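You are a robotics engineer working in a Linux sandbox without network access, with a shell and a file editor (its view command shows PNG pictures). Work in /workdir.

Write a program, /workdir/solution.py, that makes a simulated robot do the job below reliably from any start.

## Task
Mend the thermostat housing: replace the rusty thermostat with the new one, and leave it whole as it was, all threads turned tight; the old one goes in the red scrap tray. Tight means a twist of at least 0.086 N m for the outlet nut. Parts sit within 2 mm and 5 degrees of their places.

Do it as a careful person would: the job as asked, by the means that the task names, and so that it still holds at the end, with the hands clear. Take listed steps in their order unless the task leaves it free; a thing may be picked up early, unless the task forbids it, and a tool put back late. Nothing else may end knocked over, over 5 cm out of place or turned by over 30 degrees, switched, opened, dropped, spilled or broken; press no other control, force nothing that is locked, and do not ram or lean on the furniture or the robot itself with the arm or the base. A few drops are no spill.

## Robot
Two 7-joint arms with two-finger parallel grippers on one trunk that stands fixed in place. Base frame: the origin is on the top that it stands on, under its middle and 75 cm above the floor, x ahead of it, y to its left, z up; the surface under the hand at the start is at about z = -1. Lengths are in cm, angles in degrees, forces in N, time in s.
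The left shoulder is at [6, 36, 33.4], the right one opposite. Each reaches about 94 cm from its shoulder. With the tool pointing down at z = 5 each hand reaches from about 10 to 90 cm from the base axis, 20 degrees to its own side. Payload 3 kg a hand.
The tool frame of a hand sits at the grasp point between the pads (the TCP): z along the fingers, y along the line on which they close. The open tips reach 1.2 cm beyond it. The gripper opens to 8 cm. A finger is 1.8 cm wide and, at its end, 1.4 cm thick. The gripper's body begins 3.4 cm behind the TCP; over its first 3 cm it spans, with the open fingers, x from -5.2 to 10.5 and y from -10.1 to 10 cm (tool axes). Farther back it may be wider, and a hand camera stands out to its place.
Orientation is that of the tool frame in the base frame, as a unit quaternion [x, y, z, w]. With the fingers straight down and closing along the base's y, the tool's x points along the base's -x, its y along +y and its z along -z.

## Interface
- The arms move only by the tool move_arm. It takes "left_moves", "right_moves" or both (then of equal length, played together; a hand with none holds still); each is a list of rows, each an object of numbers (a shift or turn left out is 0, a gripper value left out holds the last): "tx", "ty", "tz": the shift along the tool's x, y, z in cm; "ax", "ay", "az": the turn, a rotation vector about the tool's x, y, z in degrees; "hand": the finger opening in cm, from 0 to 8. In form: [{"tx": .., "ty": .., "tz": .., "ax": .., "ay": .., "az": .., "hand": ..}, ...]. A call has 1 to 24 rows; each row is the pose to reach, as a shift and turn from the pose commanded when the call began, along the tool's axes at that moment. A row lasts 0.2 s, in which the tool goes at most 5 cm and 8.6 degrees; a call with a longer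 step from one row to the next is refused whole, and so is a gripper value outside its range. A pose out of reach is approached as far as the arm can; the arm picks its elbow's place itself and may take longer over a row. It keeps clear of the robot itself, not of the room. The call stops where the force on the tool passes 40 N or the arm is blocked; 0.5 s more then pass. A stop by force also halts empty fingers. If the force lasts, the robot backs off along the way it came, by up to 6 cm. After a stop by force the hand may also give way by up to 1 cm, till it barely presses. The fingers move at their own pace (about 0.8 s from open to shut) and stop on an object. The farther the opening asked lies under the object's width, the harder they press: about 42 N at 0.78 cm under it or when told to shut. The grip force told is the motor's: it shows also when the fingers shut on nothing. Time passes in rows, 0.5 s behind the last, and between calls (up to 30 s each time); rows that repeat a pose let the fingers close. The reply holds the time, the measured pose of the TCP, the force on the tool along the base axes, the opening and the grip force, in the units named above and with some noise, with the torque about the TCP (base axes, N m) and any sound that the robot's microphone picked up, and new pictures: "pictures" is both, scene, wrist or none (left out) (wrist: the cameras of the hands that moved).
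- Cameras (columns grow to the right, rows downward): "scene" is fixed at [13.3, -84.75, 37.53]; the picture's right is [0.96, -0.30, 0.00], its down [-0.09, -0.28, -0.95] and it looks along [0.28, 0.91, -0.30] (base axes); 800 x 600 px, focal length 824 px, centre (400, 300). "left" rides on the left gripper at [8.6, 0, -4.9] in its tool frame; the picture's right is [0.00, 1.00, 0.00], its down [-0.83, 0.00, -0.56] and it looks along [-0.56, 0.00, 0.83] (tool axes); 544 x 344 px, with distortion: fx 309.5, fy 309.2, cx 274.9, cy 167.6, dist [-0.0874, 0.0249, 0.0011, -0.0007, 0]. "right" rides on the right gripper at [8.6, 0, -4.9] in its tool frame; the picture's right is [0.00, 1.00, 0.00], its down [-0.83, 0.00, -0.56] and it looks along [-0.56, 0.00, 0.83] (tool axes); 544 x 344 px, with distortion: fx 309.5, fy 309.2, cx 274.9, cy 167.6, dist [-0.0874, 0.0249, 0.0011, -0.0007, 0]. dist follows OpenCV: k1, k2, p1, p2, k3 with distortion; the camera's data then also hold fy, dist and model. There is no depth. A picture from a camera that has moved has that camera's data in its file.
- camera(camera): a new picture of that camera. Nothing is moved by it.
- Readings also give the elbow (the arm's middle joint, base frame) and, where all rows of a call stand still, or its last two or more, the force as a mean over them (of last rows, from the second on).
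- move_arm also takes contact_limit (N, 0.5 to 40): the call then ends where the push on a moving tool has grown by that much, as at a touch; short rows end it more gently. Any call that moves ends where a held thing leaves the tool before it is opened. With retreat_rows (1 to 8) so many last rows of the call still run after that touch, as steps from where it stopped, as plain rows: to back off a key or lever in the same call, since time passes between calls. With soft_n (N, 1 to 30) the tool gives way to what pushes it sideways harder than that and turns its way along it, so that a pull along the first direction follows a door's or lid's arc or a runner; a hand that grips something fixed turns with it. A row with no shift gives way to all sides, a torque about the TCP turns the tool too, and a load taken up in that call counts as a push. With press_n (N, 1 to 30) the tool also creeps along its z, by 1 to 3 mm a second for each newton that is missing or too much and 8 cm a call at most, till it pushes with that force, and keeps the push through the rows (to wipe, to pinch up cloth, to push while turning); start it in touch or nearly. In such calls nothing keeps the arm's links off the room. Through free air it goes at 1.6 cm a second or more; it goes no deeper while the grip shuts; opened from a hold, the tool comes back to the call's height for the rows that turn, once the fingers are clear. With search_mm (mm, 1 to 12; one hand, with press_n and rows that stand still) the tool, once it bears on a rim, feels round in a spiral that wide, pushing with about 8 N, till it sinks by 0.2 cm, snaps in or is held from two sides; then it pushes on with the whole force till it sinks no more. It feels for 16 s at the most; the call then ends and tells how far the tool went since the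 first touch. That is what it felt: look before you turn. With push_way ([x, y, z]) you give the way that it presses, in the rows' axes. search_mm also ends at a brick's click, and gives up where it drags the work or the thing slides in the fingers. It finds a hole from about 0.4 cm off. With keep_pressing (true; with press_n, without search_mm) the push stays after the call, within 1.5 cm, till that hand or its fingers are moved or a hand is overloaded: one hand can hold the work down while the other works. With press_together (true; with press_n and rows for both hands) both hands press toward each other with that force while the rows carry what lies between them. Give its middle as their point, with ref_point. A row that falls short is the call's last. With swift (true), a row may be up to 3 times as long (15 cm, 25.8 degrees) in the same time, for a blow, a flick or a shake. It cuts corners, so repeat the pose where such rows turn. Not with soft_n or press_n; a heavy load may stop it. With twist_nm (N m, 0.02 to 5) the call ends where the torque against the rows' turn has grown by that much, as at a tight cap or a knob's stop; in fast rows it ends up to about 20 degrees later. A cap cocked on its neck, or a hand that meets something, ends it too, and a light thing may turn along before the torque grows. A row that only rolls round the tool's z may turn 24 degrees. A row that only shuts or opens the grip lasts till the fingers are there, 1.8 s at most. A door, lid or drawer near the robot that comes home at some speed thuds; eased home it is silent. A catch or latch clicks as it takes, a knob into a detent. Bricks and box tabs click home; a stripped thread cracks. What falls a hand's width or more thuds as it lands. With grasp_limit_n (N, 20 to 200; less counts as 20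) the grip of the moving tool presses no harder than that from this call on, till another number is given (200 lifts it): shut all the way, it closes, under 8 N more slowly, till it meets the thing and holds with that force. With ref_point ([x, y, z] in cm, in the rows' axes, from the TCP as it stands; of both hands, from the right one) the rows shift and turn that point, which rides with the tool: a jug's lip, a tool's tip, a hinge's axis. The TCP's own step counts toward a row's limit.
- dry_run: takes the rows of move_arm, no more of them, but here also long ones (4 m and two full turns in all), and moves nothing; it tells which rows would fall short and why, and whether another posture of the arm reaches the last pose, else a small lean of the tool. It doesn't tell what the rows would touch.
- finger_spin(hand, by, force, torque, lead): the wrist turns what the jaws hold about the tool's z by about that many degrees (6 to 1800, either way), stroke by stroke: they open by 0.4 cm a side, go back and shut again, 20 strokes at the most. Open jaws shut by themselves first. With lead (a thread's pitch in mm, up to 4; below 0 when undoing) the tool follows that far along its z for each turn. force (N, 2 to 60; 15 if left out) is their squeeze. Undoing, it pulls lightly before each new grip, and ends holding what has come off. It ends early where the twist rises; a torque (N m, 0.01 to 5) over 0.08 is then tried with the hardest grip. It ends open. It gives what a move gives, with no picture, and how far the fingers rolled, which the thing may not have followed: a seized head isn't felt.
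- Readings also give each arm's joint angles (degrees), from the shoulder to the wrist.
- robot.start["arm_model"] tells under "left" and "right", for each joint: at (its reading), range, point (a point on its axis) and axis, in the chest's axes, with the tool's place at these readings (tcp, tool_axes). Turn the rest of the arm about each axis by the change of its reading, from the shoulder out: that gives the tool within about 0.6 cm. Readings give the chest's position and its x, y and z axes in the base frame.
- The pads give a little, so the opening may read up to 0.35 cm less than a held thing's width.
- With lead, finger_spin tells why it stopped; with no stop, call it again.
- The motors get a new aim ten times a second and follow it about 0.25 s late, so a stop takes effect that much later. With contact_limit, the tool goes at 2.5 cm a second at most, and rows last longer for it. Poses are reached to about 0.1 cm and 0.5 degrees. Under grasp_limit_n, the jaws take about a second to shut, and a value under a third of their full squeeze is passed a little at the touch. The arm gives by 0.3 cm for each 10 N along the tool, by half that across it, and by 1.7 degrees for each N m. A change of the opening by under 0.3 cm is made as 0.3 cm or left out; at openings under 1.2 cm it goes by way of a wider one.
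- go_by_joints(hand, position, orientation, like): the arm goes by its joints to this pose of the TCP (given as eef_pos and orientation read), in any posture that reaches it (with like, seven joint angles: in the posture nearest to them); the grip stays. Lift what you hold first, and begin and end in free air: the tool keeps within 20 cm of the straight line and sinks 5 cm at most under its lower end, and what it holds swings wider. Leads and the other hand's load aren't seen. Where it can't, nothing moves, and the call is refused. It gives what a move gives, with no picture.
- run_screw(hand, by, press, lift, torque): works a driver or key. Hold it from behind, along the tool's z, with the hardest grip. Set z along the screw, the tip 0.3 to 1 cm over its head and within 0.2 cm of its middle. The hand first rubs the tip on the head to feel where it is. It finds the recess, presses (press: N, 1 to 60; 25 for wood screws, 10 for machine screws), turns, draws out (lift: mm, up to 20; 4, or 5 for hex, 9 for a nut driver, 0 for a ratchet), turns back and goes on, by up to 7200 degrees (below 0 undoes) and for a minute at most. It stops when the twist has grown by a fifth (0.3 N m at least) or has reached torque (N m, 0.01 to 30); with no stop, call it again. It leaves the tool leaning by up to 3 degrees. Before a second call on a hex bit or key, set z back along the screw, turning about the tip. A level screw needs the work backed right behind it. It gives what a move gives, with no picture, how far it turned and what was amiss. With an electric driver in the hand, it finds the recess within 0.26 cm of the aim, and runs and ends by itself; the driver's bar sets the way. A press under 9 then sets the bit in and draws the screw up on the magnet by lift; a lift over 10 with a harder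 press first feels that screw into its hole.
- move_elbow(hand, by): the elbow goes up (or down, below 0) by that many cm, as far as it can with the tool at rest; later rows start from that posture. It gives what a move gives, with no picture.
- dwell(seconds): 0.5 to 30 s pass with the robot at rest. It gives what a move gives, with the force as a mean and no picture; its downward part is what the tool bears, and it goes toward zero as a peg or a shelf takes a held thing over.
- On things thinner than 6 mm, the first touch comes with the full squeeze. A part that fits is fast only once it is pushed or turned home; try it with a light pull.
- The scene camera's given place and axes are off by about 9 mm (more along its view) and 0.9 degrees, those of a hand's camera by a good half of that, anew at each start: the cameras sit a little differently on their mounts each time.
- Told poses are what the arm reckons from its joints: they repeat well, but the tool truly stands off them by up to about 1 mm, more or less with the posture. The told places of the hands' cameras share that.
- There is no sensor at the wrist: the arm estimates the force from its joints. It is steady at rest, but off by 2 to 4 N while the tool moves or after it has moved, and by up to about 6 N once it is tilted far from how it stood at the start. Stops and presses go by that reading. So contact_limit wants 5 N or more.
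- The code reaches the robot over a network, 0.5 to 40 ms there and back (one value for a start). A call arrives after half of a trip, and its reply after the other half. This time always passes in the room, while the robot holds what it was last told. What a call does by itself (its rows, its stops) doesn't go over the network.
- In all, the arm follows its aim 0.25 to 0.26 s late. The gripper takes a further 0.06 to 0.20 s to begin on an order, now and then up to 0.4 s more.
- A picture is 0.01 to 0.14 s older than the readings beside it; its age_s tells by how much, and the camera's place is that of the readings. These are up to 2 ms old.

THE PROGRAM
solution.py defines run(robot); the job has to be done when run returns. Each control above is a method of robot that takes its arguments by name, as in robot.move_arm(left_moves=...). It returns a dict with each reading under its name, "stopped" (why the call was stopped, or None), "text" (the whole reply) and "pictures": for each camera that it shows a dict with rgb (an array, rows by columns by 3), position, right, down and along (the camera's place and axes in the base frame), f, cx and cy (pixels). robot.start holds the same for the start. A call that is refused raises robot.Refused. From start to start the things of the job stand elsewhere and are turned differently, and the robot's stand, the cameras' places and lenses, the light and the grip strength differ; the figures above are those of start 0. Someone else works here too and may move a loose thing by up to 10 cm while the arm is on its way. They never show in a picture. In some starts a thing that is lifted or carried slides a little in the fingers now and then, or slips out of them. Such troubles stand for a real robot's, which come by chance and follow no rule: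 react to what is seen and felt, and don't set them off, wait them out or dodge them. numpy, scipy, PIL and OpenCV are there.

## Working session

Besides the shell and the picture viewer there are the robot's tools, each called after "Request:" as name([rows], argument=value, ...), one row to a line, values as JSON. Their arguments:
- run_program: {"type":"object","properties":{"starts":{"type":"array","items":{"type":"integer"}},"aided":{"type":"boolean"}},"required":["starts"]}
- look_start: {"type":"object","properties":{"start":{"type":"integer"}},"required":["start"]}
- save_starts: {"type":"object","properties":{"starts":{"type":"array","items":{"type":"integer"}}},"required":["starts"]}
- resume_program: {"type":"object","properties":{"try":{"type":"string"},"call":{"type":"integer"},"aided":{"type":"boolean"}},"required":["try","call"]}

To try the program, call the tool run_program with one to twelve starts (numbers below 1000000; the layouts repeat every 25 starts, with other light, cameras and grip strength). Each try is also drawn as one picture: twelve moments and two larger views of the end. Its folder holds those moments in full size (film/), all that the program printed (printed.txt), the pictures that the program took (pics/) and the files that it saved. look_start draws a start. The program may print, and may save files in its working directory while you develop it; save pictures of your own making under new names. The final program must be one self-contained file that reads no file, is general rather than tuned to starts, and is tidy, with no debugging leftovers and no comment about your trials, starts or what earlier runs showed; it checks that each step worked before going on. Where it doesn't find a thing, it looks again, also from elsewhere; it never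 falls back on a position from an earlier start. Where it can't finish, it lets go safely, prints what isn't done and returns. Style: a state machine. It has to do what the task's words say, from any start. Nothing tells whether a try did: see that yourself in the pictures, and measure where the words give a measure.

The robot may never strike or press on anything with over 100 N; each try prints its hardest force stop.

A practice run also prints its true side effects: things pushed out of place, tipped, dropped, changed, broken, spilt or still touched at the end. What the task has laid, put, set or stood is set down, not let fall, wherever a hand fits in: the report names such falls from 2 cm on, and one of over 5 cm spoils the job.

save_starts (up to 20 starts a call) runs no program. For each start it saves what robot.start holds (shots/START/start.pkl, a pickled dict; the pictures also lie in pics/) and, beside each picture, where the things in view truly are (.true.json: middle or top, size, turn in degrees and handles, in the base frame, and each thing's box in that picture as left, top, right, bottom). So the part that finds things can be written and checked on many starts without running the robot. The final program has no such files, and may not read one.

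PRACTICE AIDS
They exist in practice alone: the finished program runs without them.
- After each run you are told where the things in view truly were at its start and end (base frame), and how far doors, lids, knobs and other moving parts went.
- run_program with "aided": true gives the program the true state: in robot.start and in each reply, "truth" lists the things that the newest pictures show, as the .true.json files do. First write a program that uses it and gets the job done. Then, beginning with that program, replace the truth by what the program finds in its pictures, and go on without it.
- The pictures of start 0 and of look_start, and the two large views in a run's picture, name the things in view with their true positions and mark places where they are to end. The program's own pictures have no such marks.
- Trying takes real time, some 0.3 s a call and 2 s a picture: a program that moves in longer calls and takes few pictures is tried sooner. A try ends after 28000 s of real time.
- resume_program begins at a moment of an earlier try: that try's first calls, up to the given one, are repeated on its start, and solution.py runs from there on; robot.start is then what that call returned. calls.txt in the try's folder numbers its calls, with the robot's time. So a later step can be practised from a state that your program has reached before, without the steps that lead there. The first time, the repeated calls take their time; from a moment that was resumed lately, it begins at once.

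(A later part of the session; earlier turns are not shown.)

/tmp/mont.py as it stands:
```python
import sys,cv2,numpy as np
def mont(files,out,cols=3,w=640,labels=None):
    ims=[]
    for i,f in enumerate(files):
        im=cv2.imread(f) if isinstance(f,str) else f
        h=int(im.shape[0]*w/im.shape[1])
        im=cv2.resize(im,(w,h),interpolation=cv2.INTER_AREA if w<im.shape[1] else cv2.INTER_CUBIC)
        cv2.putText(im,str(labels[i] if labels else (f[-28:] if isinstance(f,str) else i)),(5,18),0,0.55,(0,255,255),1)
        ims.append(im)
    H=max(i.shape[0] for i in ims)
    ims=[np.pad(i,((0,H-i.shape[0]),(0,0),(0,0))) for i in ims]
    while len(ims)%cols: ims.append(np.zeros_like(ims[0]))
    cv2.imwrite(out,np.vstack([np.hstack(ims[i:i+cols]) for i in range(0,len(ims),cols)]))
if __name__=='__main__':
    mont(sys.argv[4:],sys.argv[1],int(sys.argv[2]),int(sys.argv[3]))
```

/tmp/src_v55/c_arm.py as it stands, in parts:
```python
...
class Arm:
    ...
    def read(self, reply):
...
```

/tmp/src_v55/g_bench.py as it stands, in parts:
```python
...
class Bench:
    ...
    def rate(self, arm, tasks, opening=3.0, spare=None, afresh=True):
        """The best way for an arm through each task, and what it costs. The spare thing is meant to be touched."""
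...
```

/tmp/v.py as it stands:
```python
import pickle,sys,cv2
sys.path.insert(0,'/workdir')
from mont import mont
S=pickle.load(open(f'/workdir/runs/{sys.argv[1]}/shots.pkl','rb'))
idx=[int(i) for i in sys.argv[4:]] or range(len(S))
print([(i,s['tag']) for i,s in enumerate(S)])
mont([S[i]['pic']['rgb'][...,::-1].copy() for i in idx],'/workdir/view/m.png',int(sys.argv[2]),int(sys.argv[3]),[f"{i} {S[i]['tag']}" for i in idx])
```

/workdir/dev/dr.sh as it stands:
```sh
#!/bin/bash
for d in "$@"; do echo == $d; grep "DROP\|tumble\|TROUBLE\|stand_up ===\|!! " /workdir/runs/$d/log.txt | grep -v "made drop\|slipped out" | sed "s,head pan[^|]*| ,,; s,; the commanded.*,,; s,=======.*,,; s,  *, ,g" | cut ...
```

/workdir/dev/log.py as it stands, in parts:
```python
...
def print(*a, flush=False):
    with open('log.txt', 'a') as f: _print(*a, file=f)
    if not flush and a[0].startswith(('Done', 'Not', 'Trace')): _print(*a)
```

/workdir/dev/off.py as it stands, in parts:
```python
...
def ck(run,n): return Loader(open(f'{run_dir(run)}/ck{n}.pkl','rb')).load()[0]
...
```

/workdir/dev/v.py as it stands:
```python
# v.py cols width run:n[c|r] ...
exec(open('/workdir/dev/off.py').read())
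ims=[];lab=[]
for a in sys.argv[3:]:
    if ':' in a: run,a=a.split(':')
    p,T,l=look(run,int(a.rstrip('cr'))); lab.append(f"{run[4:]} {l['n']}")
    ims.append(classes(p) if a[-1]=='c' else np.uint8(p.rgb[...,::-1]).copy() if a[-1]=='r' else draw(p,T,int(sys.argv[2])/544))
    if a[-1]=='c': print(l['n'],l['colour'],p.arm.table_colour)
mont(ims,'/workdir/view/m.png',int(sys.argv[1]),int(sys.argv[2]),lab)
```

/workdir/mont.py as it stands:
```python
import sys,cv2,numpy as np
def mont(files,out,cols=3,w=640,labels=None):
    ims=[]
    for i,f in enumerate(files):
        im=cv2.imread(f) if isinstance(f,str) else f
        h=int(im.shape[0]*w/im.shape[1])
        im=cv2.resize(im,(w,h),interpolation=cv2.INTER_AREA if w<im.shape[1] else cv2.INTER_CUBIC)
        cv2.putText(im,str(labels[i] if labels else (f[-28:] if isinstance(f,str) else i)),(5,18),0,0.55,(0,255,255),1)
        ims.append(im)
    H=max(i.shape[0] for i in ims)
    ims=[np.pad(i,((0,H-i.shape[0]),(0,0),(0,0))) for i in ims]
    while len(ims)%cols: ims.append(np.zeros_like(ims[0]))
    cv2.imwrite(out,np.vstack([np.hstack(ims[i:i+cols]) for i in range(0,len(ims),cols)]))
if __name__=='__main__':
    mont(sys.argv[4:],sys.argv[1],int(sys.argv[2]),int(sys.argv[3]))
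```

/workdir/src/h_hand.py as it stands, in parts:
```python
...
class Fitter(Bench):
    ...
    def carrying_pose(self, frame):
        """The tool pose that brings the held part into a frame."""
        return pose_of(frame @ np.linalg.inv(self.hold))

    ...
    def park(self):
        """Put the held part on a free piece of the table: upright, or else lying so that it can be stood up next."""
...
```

Request:
run_program(starts=[700,702,704,705,708,710,711,713,715,718,720,722], aided=true)

```text
start 700: the program ran to its end; ended at 1752 s after 1249 calls; force stops 1, the hardest at 42 N; side effects: none; picture: runs/055_start700/film.png
truly, at the start (base frame, cm): thermostat housing middle [20.7, -6.7, 3.3], turned -86.0 degrees; new thermostat middle [22.6, -26.7, 1.2], turned 70.0 degrees; water outlet middle [22.5, -6.2, 7.4], turned -86.0 degrees; outlet nut middle [26.3, -5.9, 6.9], turned -86.0 degrees; outlet nut middle [18.5, -2.1, 6.9], turned -86.0 degrees; outlet nut middle [19.1, -10.7, 6.9], turned -86.0 degrees; scrap top [17.3, 9.8, -0.4], turned -78.0 degrees; leaflet middle [49.9, -9.6, 12.4], turned -67.0 degrees
truly, at the end (base frame, cm): thermostat housing middle [20.6, -6.6, 3.3], turned -86.0 degrees; water outlet middle [22.4, -6.0, 7.4], turned -86.0 degrees; outlet nut middle [26.2, -5.7, 6.9], turned -2.0 degrees; outlet nut middle [18.4, -1.9, 6.9], turned 150.0 degrees; outlet nut middle [19.0, -10.6, 6.9], turned 146.0 degrees; rusty thermostat middle [17.7, 7.8, 1.6], turned -8.0 degrees; scrap top [17.3, 9.8, -0.4], turned -78.0 degrees; leaflet middle [49.9, -9.6, 12.4], turned -67.0 degrees; red scrap tray middle [17.3, 9.8, 0.7], turned -78.0 degrees
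Done. Twists of the nuts: 0.20 N m, 0.18 N m, 0.17 N m

start 702: the program ran to its end; ended at 1817 s after 1317 calls; force stops 1, the hardest at 40 N; side effects: none; picture: runs/055_start702/film.png
truly, at the start (base frame, cm): thermostat housing middle [19.2, -11.5, 3.6], turned -105.0 degrees; new thermostat middle [22.9, -30.5, 1.5], turned 130.0 degrees; water outlet middle [21.1, -11.6, 7.6], turned -105.0 degrees; outlet nut middle [24.7, -12.6, 7.2], turned -105.0 degrees; outlet nut middle [18.6, -6.4, 7.2], turned -105.0 degrees; outlet nut middle [16.3, -14.8, 7.2], turned -105.0 degrees; scrap top [19.8, 11.5, -0.2], turned -87.0 degrees; leaflet middle [47.7, -26.1, 12.7], turned -80.0 degrees
truly, at the end (base frame, cm): thermostat housing middle [19.7, -11.8, 3.6], turned -107.0 degrees; new thermostat middle [20.4, -11.6, 3.7], turned 133.0 degrees; water outlet middle [21.6, -11.9, 7.6], turned -107.0 degrees; outlet nut middle [25.3, -13.1, 7.2], turned 12.0 degrees; outlet nut middle [19.4, -6.7, 7.2], turned 101.0 degrees; outlet nut middle [16.8, -15.0, 7.2], turned 10.0 degrees; red scrap tray middle [19.8, 11.5, 0.9], turned -87.0 degrees; leaflet middle [47.7, -26.1, 12.7], turned -80.0 degrees
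Done. Twists of the nuts: 0.27 N m, 0.18 N m, 0.16 N m

start 704: the program ran to its end; ended at 1401 s after 962 calls; force stops 0; side effects: none; picture: runs/055_start704/film.png
truly, at the start (base frame, cm): thermostat housing middle [21.7, -21.9, 3.9], turned -59.0 degrees; new thermostat middle [27.1, -37.0, 1.8], turned 109.0 degrees; water outlet middle [23.1, -20.6, 8.0], turned -59.0 degrees; outlet nut middle [26.3, -18.6, 7.5], turned -59.0 degrees; outlet nut middle [17.7, -18.8, 7.5], turned -59.0 degrees; outlet nut middle [22.1, -26.2, 7.5], turned -59.0 degrees; scrap top [17.6, 10.2, 0.2], turned -77.0 degrees; leaflet middle [43.4, -2.7, 13.0], turned -66.0 degrees
truly, at the end (base frame, cm): thermostat housing middle [26.0, -15.8, 3.9], turned -32.0 degrees; new thermostat middle [25.9, -14.9, 4.0], turned -72.0 degrees; water outlet middle [32.8, -20.9, 4.4], turned 18.0 degrees; outlet nut middle [38.0, -26.0, 0.3], turned 90.0 degrees; outlet nut middle [39.0, -32.0, 0.3], turned -90.0 degrees; outlet nut middle [33.0, -35.1, 0.3], turned 169.0 degrees; rusty thermostat middle [18.2, 8.3, 2.2], turned -6.0 degrees; scrap top [17.6, 10.2, 0.2], turned -77.0 degrees; leaflet middle [43.4, -2.7, 13.0], turned -66.0 degrees; red scrap tray middle [17.6, 10.2, 1.3], turned -77.0 degrees
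Not done: refitting the outlet, tightening the nuts, putting the housing back

start 705: the program ran to its end; ended at 1803 s after 1111 calls; force stops 0; side effects: none; picture: runs/055_start705/film.png
truly, at the start (base frame, cm): thermostat housing middle [18.1, 12.6, 4.1], turned -154.0 degrees; new thermostat middle [10.3, -10.1, 2.0], turned -71.0 degrees; water outlet middle [19.3, 11.1, 8.1], turned -154.0 degrees; outlet nut middle [20.9, 7.7, 7.6], turned -154.0 degrees; outlet nut middle [13.8, 12.6, 7.6], turned -154.0 degrees; leaflet middle [44.5, -4.1, 13.2], turned -107.0 degrees; red scrap tray middle [29.1, 39.7, 1.4], turned -105.0 degrees
truly, at the end (base frame, cm): thermostat housing middle [18.2, 11.9, 4.1], turned -149.0 degrees; new thermostat middle [10.3, -10.1, 2.0], turned -71.0 degrees; water outlet middle [40.3, 26.0, 2.9], turned -90.0 degrees; outlet nut middle [31.1, 21.0, 0.5], turned 90.0 degrees; outlet nut middle [21.7, -4.7, 0.5], turned 119.0 degrees; outlet nut middle [42.3, 25.5, 1.5], turned 29.0 degrees; rusty thermostat middle [18.9, 11.5, 4.2], turned -149.0 degrees; scrap top [29.1, 39.7, 0.3], turned -105.0 degrees; leaflet middle [44.7, -4.1, 13.2], turned -108.0 degrees
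Not done: scrapping the rusty thermostat, seating the new thermostat, refitting the outlet, tightening the nuts

start 708: the program ran to its end; ended at 1815 s after 1309 calls; force stops 0; side effects: none; picture: runs/055_start708/film.png
truly, at the start (base frame, cm): thermostat housing middle [20.3, -2.4, 3.5], turned -116.0 degrees; new thermostat middle [11.7, -22.4, 1.4], turned 146.0 degrees; water outlet middle [22.2, -2.8, 7.5], turned -116.0 degrees; scrap top [19.6, 18.7, -0.3], turned -88.0 degrees; leaflet middle [44.7, 0.1, 12.6], turned -85.0 degrees; red scrap tray middle [19.6, 18.7, 0.8], turned -88.0 degrees
truly, at the end (base frame, cm): thermostat housing middle [20.4, -2.2, 3.5], turned -116.0 degrees; water outlet middle [22.2, -2.7, 7.5], turned -115.0 degrees; outlet nut middle [25.6, -4.3, 7.1], turned -88.0 degrees; outlet nut middle [20.8, 2.9, 7.1], turned 180.0 degrees; outlet nut middle [17.0, -4.9, 7.1], turned -87.0 degrees; rusty thermostat middle [19.6, 20.7, 1.8], turned -68.0 degrees; scrap top [19.6, 18.7, -0.3], turned -88.0 degrees; leaflet middle [44.7, 0.1, 12.6], turned -85.0 degrees; red scrap tray middle [19.6, 18.7, 0.8], turned -88.0 degrees
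Done. Twists of the nuts: 0.14 N m, 0.24 N m, 0.17 N m

start 710: the program ran to its end; ended at 1927 s after 1380 calls; force stops 0; side effects: none; picture: runs/055_start710/film.png
truly, at the start (base frame, cm): thermostat housing middle [10.4, 17.0, 3.3], turned -31.0 degrees; new thermostat middle [15.1, -2.2, 1.2], turned -39.0 degrees; water outlet middle [10.9, 18.8, 7.4], turned -31.0 degrees; outlet nut middle [12.9, 22.1, 6.9], turned -31.0 degrees; outlet nut middle [5.3, 17.8, 6.9], turned -31.0 degrees; outlet nut middle [12.8, 13.4, 6.9], turned -31.0 degrees; rusty thermostat middle [10.3, 17.8, 3.4], turned -31.0 degrees; scrap top [22.1, 38.9, -0.4], turned -92.0 degrees; leaflet middle [49.5, 12.5, 12.4], turned -83.0 degrees; red scrap tray middle [22.1, 38.9, 0.7], turned -92.0 degrees
truly, at the end (base frame, cm): thermostat housing middle [10.4, 17.1, 3.3], turned -31.0 degrees; new thermostat middle [10.3, 18.0, 3.4], turned -20.0 degrees; water outlet middle [11.0, 18.9, 7.4], turned -31.0 degrees; outlet nut middle [12.9, 22.2, 6.9], turned -94.0 degrees; outlet nut middle [5.3, 18.0, 6.9], turned 122.0 degrees; outlet nut middle [12.8, 13.5, 6.9], turned 84.0 degrees; rusty thermostat middle [22.1, 38.9, 1.6], turned 68.0 degrees; scrap top [22.1, 38.9, -0.4], turned -92.0 degrees; leaflet middle [49.5, 12.5, 12.4], turned -83.0 degrees
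Done. Twists of the nuts: 0.12 N m, 0.15 N m, 0.17 N m

start 711: the program ran to its end; ended at 1963 s after 1305 calls; force stops 0; side effects: none; picture: runs/055_start711/film.png
truly, at the start (base frame, cm): thermostat housing middle [22.2, -18.7, 4.1], turned -42.0 degrees; new thermostat middle [7.0, -11.3, 2.0], turned -28.0 degrees; water outlet middle [23.1, -17.0, 8.1], turned -42.0 degrees; outlet nut middle [25.6, -14.2, 7.7], turned -42.0 degrees; outlet nut middle [17.4, -16.9, 7.7], turned -42.0 degrees; outlet nut middle [23.9, -22.7, 7.7], turned -42.0 degrees; leaflet middle [45.1, -4.1, 13.2], turned -90.0 degrees
truly, at the end (base frame, cm): thermostat housing middle [22.3, -18.8, 4.1], turned -42.0 degrees; water outlet middle [22.8, -19.2, 8.1], turned -162.0 degrees; outlet nut middle [25.8, -14.3, 7.7], turned 17.0 degrees; outlet nut middle [17.5, -17.0, 7.7], turned -122.0 degrees; outlet nut middle [24.0, -22.8, 7.7], turned 16.0 degrees; rusty thermostat middle [21.6, 17.6, 2.4], turned -123.0 degrees; leaflet middle [45.1, -4.1, 13.2], turned -90.0 degrees; red scrap tray middle [21.3, 19.6, 1.4], turned -93.0 degrees
Done. Twists of the nuts: 0.15 N m, 0.12 N m, 0.17 N m

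start 713: the program ran to its end; ended at 1226 s after 830 calls; force stops 1, the hardest at 40 N; side effects: none; picture: runs/055_start713/film.png
truly, at the start (base frame, cm): thermostat housing middle [19.3, 17.7, 3.4], turned 43.0 degrees; new thermostat middle [0.6, 16.2, 1.3], turned 59.0 degrees; water outlet middle [17.7, 18.7, 7.5], turned 43.0 degrees; outlet nut middle [17.0, 13.1, 7.0], turned 43.0 degrees; outlet nut middle [23.4, 18.9, 7.0], turned 43.0 degrees; scrap top [10.4, -11.9, -0.3], turned 91.0 degrees
truly, at the end (base frame, cm): thermostat housing middle [24.7, 15.0, 3.4], turned 45.0 degrees; new thermostat middle [0.6, 16.2, 1.3], turned 59.0 degrees; water outlet middle [15.8, 3.7, 2.3], turned 30.0 degrees; outlet nut middle [32.1, 1.1, -0.2], turned 91.0 degrees; outlet nut middle [34.1, -5.0, -0.2], turned -150.0 degrees; outlet nut middle [27.3, -6.0, -0.2], turned 113.0 degrees; rusty thermostat middle [23.9, 15.1, 3.5], turned 45.0 degrees; scrap top [10.4, -11.9, -0.3], turned 91.0 degrees; red scrap tray middle [10.4, -11.9, 0.8], turned 91.0 degrees
Not done: scrapping the rusty thermostat, seating the new thermostat, refitting the outlet, tightening the nuts, putting the housing back

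start 715: the program ran to its end; ended at 2971 s after 1541 calls; force stops 5, the hardest at 111 N; side effects: none; picture: runs/055_start715/film.png
truly, at the start (base frame, cm): thermostat housing middle [9.4, -20.1, 4.0], turned -67.0 degrees; water outlet middle [10.9, -18.9, 8.1], turned -67.0 degrees; outlet nut middle [14.4, -17.5, 7.6], turned -67.0 degrees; outlet nut middle [5.8, -16.4, 7.6], turned -67.0 degrees; outlet nut middle [9.2, -24.4, 7.6], turned -67.0 degrees; rusty thermostat middle [9.8, -19.4, 4.1], turned -67.0 degrees; scrap top [21.1, 7.2, 0.3], turned -102.0 degrees; leaflet middle [44.0, -22.3, 13.1], turned -95.0 degrees
truly, at the end (base frame, cm): thermostat housing middle [58.3, 23.7, 4.0], turned -150.0 degrees; water outlet middle [59.7, 22.3, 8.1], turned -150.0 degrees; outlet nut middle [33.0, 4.1, 0.4], turned 150.0 degrees; scrap top [21.3, 8.2, 0.3], turned -98.0 degrees; red scrap tray middle [21.3, 8.2, 1.4], turned -98.0 degrees; leaflet middle [46.7, -22.9, 13.1], turned -101.0 degrees
Not done: scrapping the rusty thermostat, seating the new thermostat, refitting the outlet, tightening the nuts, putting the housing back

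start 718: the program ran to its end; ended at 527 s after 294 calls; force stops 0; side effects: none; picture: runs/055_start718/film.png
truly, at the start (base frame, cm): thermostat housing middle [10.1, -17.2, 3.2], turned -101.0 degrees; new thermostat middle [20.4, 6.1, 1.1], turned -129.0 degrees; water outlet middle [12.0, -17.1, 7.2], turned -101.0 degrees; outlet nut middle [15.7, -17.8, 6.8], turned -101.0 degrees; outlet nut middle [9.1, -12.2, 6.8], turned -101.0 degrees; outlet nut middle [7.5, -20.7, 6.8], turned -101.0 degrees; rusty thermostat middle [10.8, -16.9, 3.3], turned -101.0 degrees; scrap top [13.8, 19.0, -0.6], turned -81.0 degrees; leaflet middle [45.0, 2.6, 12.3], turned -78.0 degrees
truly, at the end (base frame, cm): thermostat housing middle [22.5, -13.3, 3.2], turned -101.0 degrees; new thermostat middle [20.4, 6.1, 1.1], turned -129.0 degrees; water outlet middle [24.4, -13.2, 7.2], turned -101.0 degrees; outlet nut middle [35.9, -26.4, -0.4], turned -21.0 degrees; outlet nut middle [24.7, 1.4, -0.4], turned 1.0 degrees; outlet nut middle [19.9, -16.7, 6.8], turned -101.0 degrees; rusty thermostat middle [23.2, -13.0, 3.3], turned -101.0 degrees; scrap top [13.8, 19.0, -0.6], turned -81.0 degrees; leaflet middle [45.0, 2.6, 12.3], turned -78.0 degrees
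Not done: scrapping the rusty thermostat, seating the new thermostat, refitting the outlet, tightening the nuts, putting the housing back

start 720: the program ran to its end; ended at 1782 s after 1230 calls; force stops 0; side effects: none; picture: runs/055_start720/film.png
truly, at the start (base frame, cm): thermostat housing middle [20.0, -4.9, 3.8], turned -100.0 degrees; new thermostat middle [21.8, -21.1, 1.7], turned 101.0 degrees; water outlet middle [22.0, -4.8, 7.8], turned -100.0 degrees; outlet nut middle [25.7, -5.5, 7.4], turned -100.0 degrees; outlet nut middle [19.1, 0.1, 7.4], turned -100.0 degrees; outlet nut middle [17.5, -8.4, 7.4], turned -100.0 degrees; rusty thermostat middle [20.8, -4.6, 3.9], turned -100.0 degrees; scrap top [20.6, 20.0, 0.0], turned -90.0 degrees; leaflet middle [46.0, -7.5, 12.9], turned -86.0 degrees; red scrap tray middle [20.6, 20.0, 1.1], turned -90.0 degrees
truly, at the end (base frame, cm): thermostat housing middle [20.3, -4.9, 3.8], turned -100.0 degrees; new thermostat middle [21.0, -4.6, 3.9], turned -110.0 degrees; water outlet middle [22.3, -4.9, 7.8], turned -100.0 degrees; outlet nut middle [26.0, -5.5, 7.4], turned -135.0 degrees; outlet nut middle [19.3, 0.1, 7.4], turned 15.0 degrees; outlet nut middle [17.8, -8.4, 7.4], turned -21.0 degrees; rusty thermostat middle [20.5, 20.0, 2.1], turned 140.0 degrees; scrap top [20.6, 20.0, 0.0], turned -90.0 degrees; leaflet middle [46.0, -7.5, 12.9], turned -86.0 degrees; red scrap tray middle [20.6, 20.0, 1.1], turned -90.0 degrees
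Done. Twists of the nuts: 0.22 N m, 0.31 N m, 0.12 N m

start 722: the program ran to its end; ended at 1844 s after 1319 calls; force stops 0; side effects: none; picture: runs/055_start722/film.png
truly, at the start (base frame, cm): thermostat housing middle [19.7, -18.5, 3.2], turned -153.0 degrees; new thermostat middle [22.0, -38.8, 1.1], turned -160.0 degrees; water outlet middle [20.9, -20.0, 7.2], turned -153.0 degrees; outlet nut middle [22.6, -23.3, 6.8], turned -153.0 degrees; outlet nut middle [23.1, -14.7, 6.8], turned -153.0 degrees; outlet nut middle [15.4, -18.6, 6.8], turned -153.0 degrees; scrap top [15.1, 9.8, -0.6], turned -78.0 degrees; leaflet middle [42.9, -1.2, 12.3], turned -81.0 degrees
truly, at the end (base frame, cm): thermostat housing middle [19.5, -18.5, 3.2], turned -153.0 degrees; water outlet middle [20.7, -20.0, 7.2], turned -153.0 degrees; outlet nut middle [22.4, -23.3, 6.8], turned 112.0 degrees; outlet nut middle [22.9, -14.7, 6.8], turned -156.0 degrees; outlet nut middle [15.2, -18.6, 6.8], turned -62.0 degrees; rusty thermostat middle [15.6, 7.9, 1.5], turned -108.0 degrees; scrap top [15.1, 9.8, -0.6], turned -78.0 degrees; leaflet middle [42.9, -1.2, 12.3], turned -81.0 degrees; red scrap tray middle [15.1, 9.8, 0.5], turned -78.0 degrees
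Done. Twists of the nuts: 0.20 N m, 0.23 N m, 0.20 N m
```

```bash
cd /workdir; dev/dr.sh 055_start704 055_start718 055_start715 | cut -c1-150 | awk '!s[$2 $3 $4 $5 $6 $7 $8]++ || /DROP|tumble|!!/' | head -70; grep -h "is_threaded False" runs/055*/log.txt | sed 's/[][]/ /g' | awk '{print $8, $9}' | sort -n | awk '{a[NR]=$0} END{print NR, a[1], "|", a[2], "|", a[int(NR/2)], "|", a[NR-1], "|", a[NR]}'
```

```text
== 055_start704
 231 509 DROP nut [ 29.25 -20.31 13.39 -230.96 -0.01] from housing 6.2
 272 551 tumble nut 0.96 at [ 25.21 -29.74 -0.03] [ 25.23 -29.83 -0.19] lean 0.09 way 152.09 err [ 0.03 -0.03 0.06] -24.1 tilt 0
 291 572 DROP outlet [ 46. -33. 12.93 -59.84 0.11] from housing 27.0
 292 572 !! move_arm heard: thud
 308 584 TROUBLE in approach no hand gets there l101 l103 r2
 357 637 TROUBLE in approach no hand gets there l1 r4 l6 l3 r3
 410 702 DROP new thermostat [ 25.97 -15.01 6.95 -61.96 0.3 ] from housing 0.0
 449 745 tumble new thermostat 0.12 at [ -2.18 -16.96 6.72] [ -4.24 -17.46 8.16] lean 106.51 way 12.68 err [-28.3 -1.92 3.57] -0.1 tilt 0
 468 768 tumble new thermostat 0.91 at [ 25.99 -15.03 4.97] [ 26.02 -15.05 2.08] lean 0.53 way -111.91 err [0.01 0.03 0.16] -0.4 tilt 0
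 468 768 stand_up 
 540 846 !! move_arm stopped in row 15 (left hand): the held thing left the tool
 540 846 TROUBLE in approach the left arm stopped: stopped in row 15 (left hand): the held thing left the tool
 574 877 tumble outlet 0.29 at [ 33.93 -20.18 0.18] [ 32.99 -20.07 2.14] lean 172.01 way 134.42 err [-0.59 1.37 -5.27] -1.7 tilt 27
 589 902 tumble outlet 0.23 at [ 25.99 -14.97 4.97] [ 26.21 -15.35 3.29] lean 20.74 way -36.49 err [-5.26 2.93 1.1 ] 58.8 tilt 27
 602 931 TROUBLE in approach no hand gets there l100 l102 r3
 602 931 tumble outlet 0.53 at [ 13.49 -28.94 -0.55] [ 13.81 -30.83 -2.85] lean 52.44 way -179.54 err [-21.13 -12.04 -5.32] 46.3 tilt 27
 619 956 tumble outlet 0.37 at [ 13.49 -28.94 -1.28] [ 15.18 -29.56 0.97] lean 108.62 way -172.26 err [-20.03 -10.02 -5.77] -5.5 tilt 27
 654 1000 tumble outlet 0.28 at [ 34.04 -20.02 0.18] [ 32.76 -19.85 1.47] lean 164.19 way 73.24 err [-0.57 -0.01 -6.33] -4.2 tilt 27
 669 1025 tumble outlet 0.28 at [ 25.99 -14.97 4.97] [ 26.84 -15.28 3.99] lean 118.37 way -137.05 err [-7.31 3.15 -3.12] 26.9 tilt 27
 684 1052 tumble outlet 0.42 at [ 13.6 -28.77 -0.55] [ 14.86 -28.7 2.2 ] lean 108.49 way -172.85 err [-20.35 -9.15 -4.53] -8.0 tilt 27
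 684 1052 TROUBLE in approach no hand gets there l154 l150 r228
 689 1061 TROUBLE in approach no hand gets there l101 l102 r7
 725 1101 tumble outlet 0.3 at [ 34.04 -20.05 0.18] [ 32.85 -19.9 1.67] lean 163.69 way 87.29 err [-0.69 0.01 -6.1 ] -4.9 tilt 27
 740 1126 tumble outlet 0.22 at [ 25.99 -14.97 4.97] [ 26.13 -15.22 3.1 ] lean 20.83 way -39.93 err [-5.4 3.01 0.9 ] 57.9 tilt 27
 740 1126 TROUBLE in approach no hand gets there l228 l227 r2
 750 1150 tumble outlet 0.83 at [12.14 28.12 -0.55] [12.68 29.7 -2.15] lean 36.33 way 178.66 err [-21.07 49.05 -3.71] -35.1 tilt 27
 750 1150 stand_up 
 750 1150 TROUBLE in approach no hand gets there l127 l128 r103
 760 1168 !! move_arm stopped in row 16 (left hand): the force on the tool changed by as much as was asked
 760 1168 TROUBLE in make_way the left arm stopped: stopped in row 16 (left hand): the force on the tool changed by as much as was asked
 762 1170 stand_up 
 762 1170 TROUBLE in approach no hand gets there l128 l128 r103
 793 1206 stand_up 
 793 1206 TROUBLE in approach no hand gets there l118 l128 r103
 819 1239 stand_up 
 819 1239 TROUBLE in approach no hand gets there l127 l128 r103
 852 1280 stand_up 
 852 1280 TROUBLE in approach no hand gets there l127 l128 r103
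 878 1308 stand_up 
 878 1308 TROUBLE in approach no hand gets there l127 l128 r103
 904 1336 stand_up 
 904 1336 TROUBLE in approach no hand gets there l127 l128 r103
 931 1365 stand_up 
 931 1365 TROUBLE in approach no hand gets there l127 l128 r103
 957 1393 stand_up 
 957 1393 TROUBLE in approach no hand gets there l127 l128 r103
== 055_start718
 112 213 DROP nut [ 34.92 -26. 11.3 -180. -0.12] from housing 17.4
 113 214 !! move_arm heard: thud
 149 250 tumble nut 0.96 at [ 35.94 -26.52 -1.06] [ 35.92 -26.41 -1.07] lean 0.77 way -98.62 err [ 0.02 -0.02 -0.12] -5.5 tilt 0
 218 416 DROP nut [ 23.89 -1.33 12.71 -35.03 0.05] from housing 11.7
 219 417 !! move_arm heard: thud
 255 451 tumble nut 0.93 at [24.98 1.58 -0.23] [24.7 1.41 0.16] lean 179.43 way -165.28 err [-0. 0.01 0.01] -7.5 tilt 180
 255 451 stand_up 
 269 471 TROUBLE in approach no hand gets there l40 l8 l22
 288 518 !! move_arm stopped in row 4 (left hand): the force on the tool changed by as much as was asked
== 055_start715
 234 527 DROP nut [ 21.54 -14.24 10.37 -112.83 0. ] from housing 5.0
 271 563 tumble nut 0.99 at [ 21.57 -14.22 7.55] [ 21.51 -14.16 7.82] lean 0.97 way -79.12 err [ 0.01 0.03 -0.03] -29.8 tilt 0
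 271 563 stand_up 
 289 585 TROUBLE in stand_up something stands where the nut was to go
 295 590 TROUBLE in recover something stands where the nut was to go
 300 594 !! move_arm stops so far: 1, the hardest at 47 N | stopped in row 4 (left hand): the force on the tool passed its limit at 47 N (the readings
 300 594 TROUBLE in approach the left arm stopped: stopped in row 4 (left hand): the force on the tool passed its limit at 47 N (the readings are from
 305 597 !! move_arm stops so far: 2, the hardest at 56 N | stopped in row 4 (left hand): the force on the tool passed its limit at 56 N (the readings
 305 597 TROUBLE in approach the left arm stopped: stopped in row 4 (left hand): the force on the tool passed its limit at 56 N (the readings are from
 310 601 !! move_arm stops so far: 3, the hardest at 111 N | stopped in row 7 (left hand): the force on the tool passed its limit at 111 N (the readin
 310 601 TROUBLE in approach the left arm stopped: stopped in row 7 (left hand): the force on the tool passed its limit at 111 N (the readings are fro
 315 604 !! move_arm stops so far: 4, the hardest at 111 N | stopped in row 2 (left hand): the force on the tool passed its limit at 40 N (the reading
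35 -0.05 0.11 | -0.03 0.08 | 0.01 0.04 | 0.03 0.7 | 0.05 0.17
```

```bash
cd /workdir && S() { awk -v a=$2 -v b=$3 '$1+0>=a && $1+0<=b' runs/$1/log.txt | sed "s,head pan[^|]*| ,,; s,; the commanded.*,,; s,  *, ,g" | cut -c1-${4:-150}; }; S 055_start715 226 236;  S 055_start715 271 289; echo; S 055_start718 255 300 | tail -32; tail -5 runs/055_start718/log.txt | cut -c1-200
```

```text
 228 522 go [ 0.02 0.04 -0.07] F [ 0.4 1.4 -0.9] 1.23
 229 523 go [ 0.01 -0.02 -0.11] F [-0.3 0.7 -0.5] 1.23
 231 526 go [ 0.01 -0. -0.09] F [-0.5 1.8 2.2] 1.23
 231 526 is_threaded False 0.88 [-0. -0. 0.01] 0.3
 233 526 grasp nut 1.23 31.1 [-0.05 -0. 1.44] F [-0.5 1.9 1.8]
 234 527 DROP nut [ 21.54 -14.24 10.37 -112.83 0. ] from housing 5.0
 271 563 likely_places nut 3 [ 21.57 -14.22 7.55] [ 23.51 -12.01 5.89] true ([33.0, 4.1, 0.4], 0) ([40.0, 8.0, 0.4], 0) ([21.5, -14.2, 8.4], 0)
 271 563 tumble nut 0.99 at [ 21.57 -14.22 7.55] [ 21.51 -14.16 7.82] lean 0.97 way -79.12 err [ 0.01 0.03 -0.03] -29.8 tilt 0
 271 563 stand_up ========= cpu 17
 274 567 approach left [ 21.51 -14.16 13.59 -259.12 0. ] cost l13 l13 r15 q [ 70. 15. 3. 132. -2. 33. -185.]
 275 567 sees nut True 1.0 [ 21.53 -14.16 7.82] 38.33 err [ 0.03 0.03 -0.03] -29.7 tilt 0
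 277 569 sees nut True 1.0 [ 21.51 -14.1 7.82] 37.98 err [ 0.01 0.09 -0.03] 30.0 tilt 0
 278 570 settle [-0.02 -0.05 -0.05] [ 0.32 -0.06] F [0. 0.4 1.5]
 280 572 settle [ 0.03 0.01 -0.08] [-0.16 -0.15] F [-0.3 0.5 1.3]
 282 573 grasp nut 1.4 31.1 [0.01 0. 1.42] F [0.2 0. 1.3]
 284 574 check_hold nut 0.91 gap 1.4 fit [0.01 0. 1.42] [0. 0. 0.] hold [0.01 0. 1.42] err [-0.02 0.04 -0.02] -21.4 tilt 4
 288 585 approach left [36.01 12.02 13.52 60. 0.73] cost l27 l30 q [ 73. -5. -36. 159. -6. 25. 103.]
 289 585 check_hold nut 0.51 gap 1.26 fit [0.01 0. 1.5 ] [ 0. 0. -0.] hold [0.01 0. 1.42] err [0.05 0.07 0.35] 1.9 tilt 28
 289 585 TROUBLE in stand_up something stands where the nut was to go
 289 585 recover ========= cpu 18

 269 471 check_hold nut 1.0 gap 1.57 fit [-0.35 0. 0.48] [ 0. -0. 0.] hold [-0.37 0. 0.5 ] err [-0.04 0.02 0. ] -20.7 tilt 180
 269 471 TROUBLE in approach no hand gets there l40 l8 l22
 269 471 recover ========= cpu 22
 271 476 check_hold nut 1.0 gap 1.57 fit [-0.36 0. 0.49] [ 0. -0. 0.] hold [-0.37 0. 0.5 ] err [-0.02 0.01 0.07] -20.7 tilt 180
 271 476 TROUBLE in approach no hand gets there l40 l8 l22
 271 476 recover ========= cpu 26
 273 480 check_hold nut 1.0 gap 1.57 fit [-0.36 0. 0.49] [ 0. -0. 0.] hold [-0.37 0. 0.5 ] err [-0.02 0.01 0.07] -20.7 tilt 180
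 273 480 TROUBLE in approach no hand gets there l40 l8 l22
 273 480 recover ========= cpu 30
 275 485 check_hold nut 1.0 gap 1.57 fit [-0.36 0. 0.49] [ 0. -0. 0.] hold [-0.37 0. 0.5 ] err [-0.02 0.01 0.07] -20.7 tilt 180
 275 485 TROUBLE in approach no hand gets there l40 l8 l22
 275 485 recover ========= cpu 34
 277 490 check_hold nut 1.0 gap 1.57 fit [-0.36 0. 0.49] [ 0. -0. 0.] hold [-0.37 0. 0.5 ] err [-0.02 0.01 0.07] -20.7 tilt 180
 277 490 TROUBLE in approach no hand gets there l40 l8 l22
 277 490 recover ========= cpu 38
 279 494 check_hold nut 1.0 gap 1.57 fit [-0.36 0. 0.49] [ 0. -0. 0.] hold [-0.37 0. 0.5 ] err [-0.02 0.01 0.07] -20.7 tilt 180
 279 494 TROUBLE in approach no hand gets there l40 l8 l22
 279 494 recover ========= cpu 42
 281 499 check_hold nut 1.0 gap 1.57 fit [-0.36 0. 0.49] [ 0. -0. 0.] hold [-0.37 0. 0.5 ] err [-0.02 0.01 0.07] -20.7 tilt 180
 281 499 TROUBLE in approach no hand gets there l40 l8 l22
 281 499 recover ========= cpu 45
 283 504 check_hold nut 1.0 gap 1.57 fit [-0.36 0. 0.49] [ 0. -0. 0.] hold [-0.37 0. 0.5 ] err [-0.02 0.01 0.07] -20.7 tilt 180
 283 504 TROUBLE in approach no hand gets there l40 l8 l22
 283 504 recover ========= cpu 49
 285 508 check_hold nut 1.0 gap 1.57 fit [-0.36 0. 0.49] [ 0. -0. 0.] hold [-0.37 0. 0.5 ] err [-0.02 0.01 0.07] -19.7 tilt 180
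 285 508 TROUBLE in approach no hand gets there l40 l8 l22
 285 508 recover ========= cpu 53
 285 508 give_up ========= cpu 53
 287 513 check_hold nut 1.0 gap 1.57 fit [-0.36 0. 0.49] [ 0. -0. 0.] hold [-0.37 0. 0.5 ] err [-0.02 0.01 0.07] -19.7 tilt 180
 287 513 TROUBLE in approach no hand gets there l40 l8 l22
 288 518 !! move_arm stopped in row 4 (left hand): the force on the tool changed by as much as was asked
 294 526 END
 287    513   check_hold nut 1.0 gap 1.57 fit [-0.36  0.    0.49] [ 0. -0.  0.] hold [-0.37  0.    0.5 ]  err [-0.02  0.01  0.07] -19.7 tilt 180
 287    513    TROUBLE in approach no hand gets there l40 l8 l22
 288    518     !! move_arm stopped in row 4 (left hand): the force on the tool changed by as much as was asked; the commanded pose now lies on the row's line, as far along as the tool got
Not done: scrapping the rusty thermostat, seating the new thermostat, refitting the outlet, tightening the nuts, putting the housing back
 294    526  END
```

```bash
cd /workdir && export OMP_NUM_THREADS=1 OPENBLAS_NUM_THREADS=1; cat > /tmp/S.sh <<'EOF'
#!/bin/bash
awk -v a=$2 -v b=$3 '$1+0>=a && $1+0<=b' /workdir/runs/$1/log.txt | sed "s,head pan[^|]*| ,,; s,; the commanded.*,,; s,  *, ,g" | cut -c1-${4:-150}
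EOF
chmod +x /tmp/S.sh; /tmp/S.sh 055_start718 255 268; cat > /tmp/t4.py <<'EOF'
exec(open('/workdir/dev/off.py').read())
J=ck('055_start718',269); b=J.bench; print(b.arm.pose, b.hold, b.carrying_pose(np.eye(4)))
def sd(goal):
    tasks=np.array([[b.carrying_pose(f)] for f in goal.frames]); c=b.rate(b.arm,tasks,2.2)[0]
    for k,(t,cc,p,f) in enumerate(zip(*[np.array_split(x,4) for x in (tasks,c,goal.prices,goal.frames)])):
        print(t[0,0], np.degrees(np.arccos(f[0,2,2])), 'cost',np.sort(cc)[:4],'price',p.min(),'sum',(cc+p).min())
b.set_down=sd; b.park()
EOF
python /tmp/t4.py; dev/dr.sh 055_start705 055_start713 055_start700 055_start702 | cut -c1-140 | grep -v "stand_up $\|no hand gets\|thud$" | head -60
```

```text
 255 451 likely_places nut 3 [24.98 1.58 -0.23] true ([35.9, -26.4, -0.4], 0) ([24.7, 1.4, -0.4], 180) ([19.9, -16.7, 6.8], 0)
 255 451 tumble nut 0.93 at [24.98 1.58 -0.23] [24.7 1.41 0.16] lean 179.43 way -165.28 err [-0. 0.01 0.01] -7.5 tilt 180
 255 451 stand_up ========= cpu 17
 259 461 approach left [24.7 1.41 12.72 14.72 38. ] cost l5 l4 r14 q [ 67. 8. -17. 144. 45. 57. 30.]
 260 461 sees nut True 1.0 [24.69 1.4 0.16] 147.53 err [-0.02 -0.01 0.01] -7.5 tilt 180
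 262 466 sees nut True 1.0 [24.7 1.43 0.16] 147.29 err [-0.01 0.03 0.01] -7.7 tilt 180
 263 467 settle [0.01 0.01 0. ] [-0.23 0.21] F [-2. -1.8 1.4]
 265 469 settle [ 0.01 -0. -0.07] [-0.23 0.21] F [-0.9 -0.7 1.7]
 267 470 grasp nut 1.57 26.5 [-0.37 0. 0.5 ] F [-0.9 -0.7 1.7]
[24.69  1.43  1.85 14.53 38.  ] [[ 0.79 -0.   -0.61 -0.37]
 [ 0.    1.   -0.    0.  ]
 [ 0.61  0.    0.79  0.5 ]
 [ 0.    0.    0.    1.  ]] [  -0.01   -0.     -0.62    0.   -142.33]
[ 25.4    1.     0.67   0.   -40.  ] 102.3307762966723 cost [125.95 130.86 141.67 141.89] price 0.0 sum 143.57219659017102
[ 25.47   1.     0.62   0.   -22.  ] 120.33071532799106 cost [29.03 39.06 44.22 45.15] price 18.006051535435716 sum 120.4536600146834
[25.77  1.    0.85  0.   15.  ] 157.33041435738332 cost [22.28 22.88 23.39 27.68] price 55.070713061728114 sum 135.85941221841557
[26.09  1.    0.8   0.   45.  ] 172.6678942862001 cost [142.19 144.56 145.59 146.  ] price 69.93347626505424 sum 260.20656883755873
== 055_start705
 148 349 DROP nut [ 23.22 16.36 13.48 216.65 0.03] from housing 6.3
 190 401 tumble nut 0.83 at [39.44 14.61 0.32] [39.38 14.59 0.96] lean 179.47 way -14.61 err [-0.02 -0.11 -0.09] 27.5 tilt 180
 218 443 TROUBLE in stand_up the nut was put down askew
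 252 484 tumble nut 0.96 at [23.07 -7.93 0.59] [23.51 -8.36 0.69] lean 99.45 way 120.5 err [-0.07 0. -0. ] 5.5 tilt 100
 277 521 TROUBLE in stand_up the nut was put down askew
 313 565 tumble nut 0.99 at [21.62 -4.93 -0.51] [21.64 -4.79 -0.17] lean 0.51 way 89.92 err [-0.06 -0.08 -0.12] 29.7 tilt 0
 366 705 DROP nut [ 20.66 8.83 13.57 159.72 -0.09] from housing 3.3
 403 742 tumble nut 0.8 at [20.44 8.35 6.4 ] [20.07 8.35 6.6 ] lean 98.1 way 60.44 err [-0.06 0.23 -0.17] -1.8 tilt 46
 497 871 TROUBLE in stand_up the nut does not stay in one place
 584 1004 TROUBLE in stand_up the nut does not stay in one place
 671 1137 TROUBLE in stand_up the nut does not stay in one place
 758 1269 TROUBLE in stand_up the nut does not stay in one place
 845 1401 TROUBLE in stand_up the nut does not stay in one place
 932 1533 TROUBLE in stand_up the nut does not stay in one place
1019 1665 TROUBLE in stand_up the nut does not stay in one place
1106 1797 TROUBLE in stand_up the nut does not stay in one place
== 055_start713
 259 554 DROP nut [ 27.99 -2.02 10.47 240. 0.22] from housing 17.4
 297 594 tumble nut 0.87 at [27.77 -1.67 -0.03] [28.1 -1.2 0.13] lean 99.42 way -127.77 err [-0.03 -0.03 0.04] 6.0 tilt 100
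 321 632 TROUBLE in stand_up the nut was put down askew
 356 669 tumble nut 0.85 at [28.24 -7.93 -0.03] [28.86 -8.07 0.09] lean 99.28 way -178.89 err [ 0.01 0.02 -0. ] 3.7 tilt 100
 383 705 TROUBLE in stand_up the nut was put down askew
 416 743 tumble nut 0.95 at [25.96 -3.93 -0.03] [26.49 -3.86 0.08] lean 96.26 way 175.27 err [ 0.04 -0.01 0.02] 12.5 tilt 96
 439 774 TROUBLE in stand_up the nut was put down askew
 475 816 tumble nut 0.99 at [27.34 -6.21 -0.86] [27.28 -6. -0.82] lean 1.27 way 117.88 err [-0.03 0.01 -0.07] 22.3 tilt 0
 496 839 DROP outlet [ 15.97 2.99 4.56 200.19 -0.04] from housing 14.3
 501 848 !! move_arm stops so far: 1, the hardest at 40 N | stopped in row 2 (right hand): the force on the tool passed its limit at 40 N (t
 501 848 TROUBLE in remove_outlet the outlet does not come down
 574 942 DROP rusty thermostat [ 23.89 14.99 9.96 -243.79 -15. ] from housing 0.0
 602 969 tumble rusty thermostat 1.0 at [23.15 15.34 2.71] [19.16 14.91 1.75] lean 83.79 way 1.73 err [-2.57 -0.03 -1.53] -0.3 tilt 0
== 055_start700
 58 71 DROP housing [ 25.05 -8.98 9.51 -156.15 -0.05] from housing
 63 80 !! move_arm stops so far: 1, the hardest at 42 N | stopped in row 3 (left hand): the force on the tool passed its limit at 42 N (the 
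 63 80 TROUBLE in undo_nut the housing does not come down
 149 255 DROP nut [ 35.93 -24.13 12.72 -120. -0.13] from housing 18.6
 150 256 !! move_arm heard: thud | stops so far: 1, the hardest at 42 N
 186 291 tumble nut 0.91 at [ 35.47 -23.89 -0.13] [ 35.95 -23.6 -0.06] lean 98.74 way -133.62 err [-0.02 0.01 -0.05] -6.8 tilt 100
 212 332 TROUBLE in stand_up the nut was put down askew
 244 365 tumble nut 0.88 at [ 35.34 -28.93 -0.13] [ 34.91 -28.92 -0.06] lean 97.5 way -0.5 err [ 0.06 -0.03 -0.03] -5.6 tilt 96
 267 397 TROUBLE in stand_up the nut was put down askew
 304 439 tumble nut 0.98 at [ 38.51 -30.66 -0.96] [ 38.62 -30.62 -0.88] lean 0.15 way -108.2 err [ 0.02 -0.02 -0.03] -27.3 tilt 0
 498 836 DROP new thermostat [ 26.65 -19.62 13.03 -78.52 -15.03] from housing 10.9
 499 837 !! move_arm heard: thud | stops so far: 1, the hardest at 42 N
 853 1324 TROUBLE in wrench_nut there is no nut between the jaws
== 055_start702
 145 341 DROP nut [ 36.49 6.15 13.11 -60.9 -0.08] from housing 24.0
 183 378 tumble nut 0.93 at [38.45 10.43 0.18] [38.58 11.02 0.29] lean 100.6 way -99.88 err [ 0.09 -0.01 -0.01] 4.5 tilt 100
 208 411 TROUBLE in stand_up the nut was put down askew
 240 444 tumble nut 0.93 at [39.51 9.24 0.18] [39.68 9.64 0.28] lean 98.33 way -113.82 err [ 0.06 -0.05 0. ] 4.6 tilt 100
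 265 474 TROUBLE in stand_up the nut was put down askew
 302 518 tumble nut 0.99 at [45.07 10.34 -0.65] [45.06 10.17 -0.56] lean 1.01 way 176.36 err [ 0.05 -0.02 -0.01] -28.5 tilt 0
 402 716 DROP rusty thermostat [ 20.04 -11.34 9.03 25.78 15. ] from housing 0.0
 439 752 tumble rusty thermostat 0.89 at [ 20.01 -11.35 3.91] [ 19.86 -11.46 7.15] lean 174.73 way 29.69 err [ 0.03 -0.06 1.38] -0.4 tilt 0
 449 763 TROUBLE in grasp the rusty thermostat is not in the jaws as it should be
 481 797 tumble rusty thermostat 0.96 at [ 20.41 -11.89 3.91] [ 21.14 -11.71 6.5 ] lean 167.02 way -178.91 err [ 0.17 -0.02 0.78] -0.1 tilt 
 508 834 TROUBLE in stand_up the rusty thermostat was put down askew
 541 870 tumble rusty thermostat 0.89 at [33.51 6.48 0.95] [31.69 7.02 0.8 ] lean 67.05 way -0.99 err [ 0.1 -0.01 0.01] -0.4 tilt 65
 690 1036 DROP outlet [ 28.22 -0.62 13.48 -70.2 0.25] from housing 13.4
1271 1774 !! move_arm stops so far: 1, the hardest at 40 N | stopped in row 1 (left hand): the force on the tool passed its limit at 40 N (t
```

```bash
cd /workdir && export OMP_NUM_THREADS=1 OPENBLAS_NUM_THREADS=1; /tmp/S.sh 055_start705 403 424 130; /tmp/S.sh 055_start704 544 574 170 | grep -v "^ *[0-9]* [0-9]* approach"; /tmp/S.sh 055_start700 845 853; /tmp/S.sh 055_start702 1262 1271 | tail -5;  python dev/v.py 3 440 055_start704:564r 569r 574r 055_start705:393 398 406
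```

```text
 403 742 likely_places nut 3 [20.44 8.35 6.4 ] true ([31.1, 21.0, 0.5], 0) ([21.7, -4.7, 0.5], 0) ([20.4, 8.6, 6.7], 46)
 403 742 tumble nut 0.8 at [20.44 8.35 6.4 ] [20.07 8.35 6.6 ] lean 98.1 way 60.44 err [-0.06 0.23 -0.17] -1.8 tilt 46
 403 742 stand_up ========= cpu 30
 403 742 TROUBLE in approach no hand gets there r122 r123 l121
 403 742 recover ========= cpu 31
 405 746 remove_outlet ========= cpu 31
 408 751 approach right [ 18.89 11.66 13.54 120.55 0. ] cost l1 r2 r1 q [ 83. 11. -8. 139. 2. 31. -47.]
 409 751 sees housing True 0.85 [18.97 11.59 -0.16] -59.11 err [ 0.08 0.01 -0.06] -0.1 tilt 0
 411 752 sees housing True 0.85 [18.99 11.58 -0.16] -59.19 err [ 0.1 -0. -0.06] -0.2 tilt 0
 412 753 settle [-0.01 0.04 0.01] [-0.14 0.14] F [ 0.1 -0.3 1. ]
 414 756 settle [-0.01 0.01 -0.04] [-0.14 0.14] F [1.1 0. 1. ]
 416 758 grasp outlet 3.25 30.9 [-0.04 0. 4.75] F [1. 0. 1.1]
 418 760 check_hold outlet 0.82 gap 3.25 fit [-0.03 0.05 4.79] [-0.7 0.1 -0.4] hold [-0.04 0. 4.75] SLID err [ 0.04 0. -0.04] 0.2 
 419 760 dry: right hand would fall short: row 5, 6 (row 5: the arm is stretched; short by 0.6 cm and 0.0 degrees; no clear postur
 422 765 approach right [ 39.03 25.99 13.98 179.42 0.02] cost r11 r19 q [ 64. 39. -2. 90. 1. 50. -118.]
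 423 765 check_hold outlet 0.89 gap 3.25 fit [-0.05 0.05 4.77] [0.2 0.1 0.1] hold [-0.03 0.05 4.79] err [ 0.02 -0.01 -0.12] -0.1 t
 544 849 search ========= cpu 42
 559 861 spot outlet 0.12 [ 32.73 -20.69 -0.23] 123.93 0.0 err [-0.77 0.34 -1.83] 8.9 tilt 27
 559 861 sees outlet False 0.11 [ 31.35 -19.84 -0.23] 90.89 err [-1.47 1.41 -1.83] -24.1 tilt 27
 559 861 likely_places outlet 3 [ 34.17 -19.94 0.42] [ 14.46 -39.65 1.15] [ 13.73 -27.97 0.42] [44.39 -6.8 3.34] true ([32.8, -20.0, 4.6], 27)
 574 877 likely_places outlet 3 [ 33.93 -20.18 0.18] [ 43.42 -26.75 -13.69] [ 44.15 -10.69 1.64] [22.98 -8.5 11.86] true ([32.8, -20.0, 4.6], 27)
 574 877 tumble outlet 0.29 at [ 33.93 -20.18 0.18] [ 32.99 -20.07 2.14] lean 172.01 way 134.42 err [-0.59 1.37 -5.27] -1.7 tilt 27
 846 1296 sees housing True 0.84 [24.45 -8.54 -0.88] 3.62 err [ 0.05 -0.11 0.02] -0.4 tilt 0
 851 1321 spot housing 0.32 [23.68 -7.41 -0.88] 5.22 0.0 err [-0. -0.1 0.02] 0.2 tilt 0
 851 1321 sees housing True 0.77 [23.68 -7.41 -0.88] 5.22 err [-0. -0.1 0.02] 0.2 tilt 0
 853 1324 TROUBLE in wrench_nut there is no nut between the jaws
 853 1324 recover ========= cpu 47
1266 1769 sees housing True 0.79 [ 20.49 -11.66 -0.57] -17.27 err [0.06 0.01 0.03] -0.3 tilt 0
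1269 1773 go [0.01 0.03 0.51] F [2.8 3.7 8.5] 1.22
1271 1774 !! move_arm stops so far: 1, the hardest at 40 N | stopped in row 1 (left hand): the force on the tool passed its limit at 40 N (the reading
1271 1774 TROUBLE in wrench_nut the left arm stopped: stopped in row 1 (left hand): the force on the tool passed its limit at 40 N (the readings are f
1271 1774 recover ========= cpu 73
```

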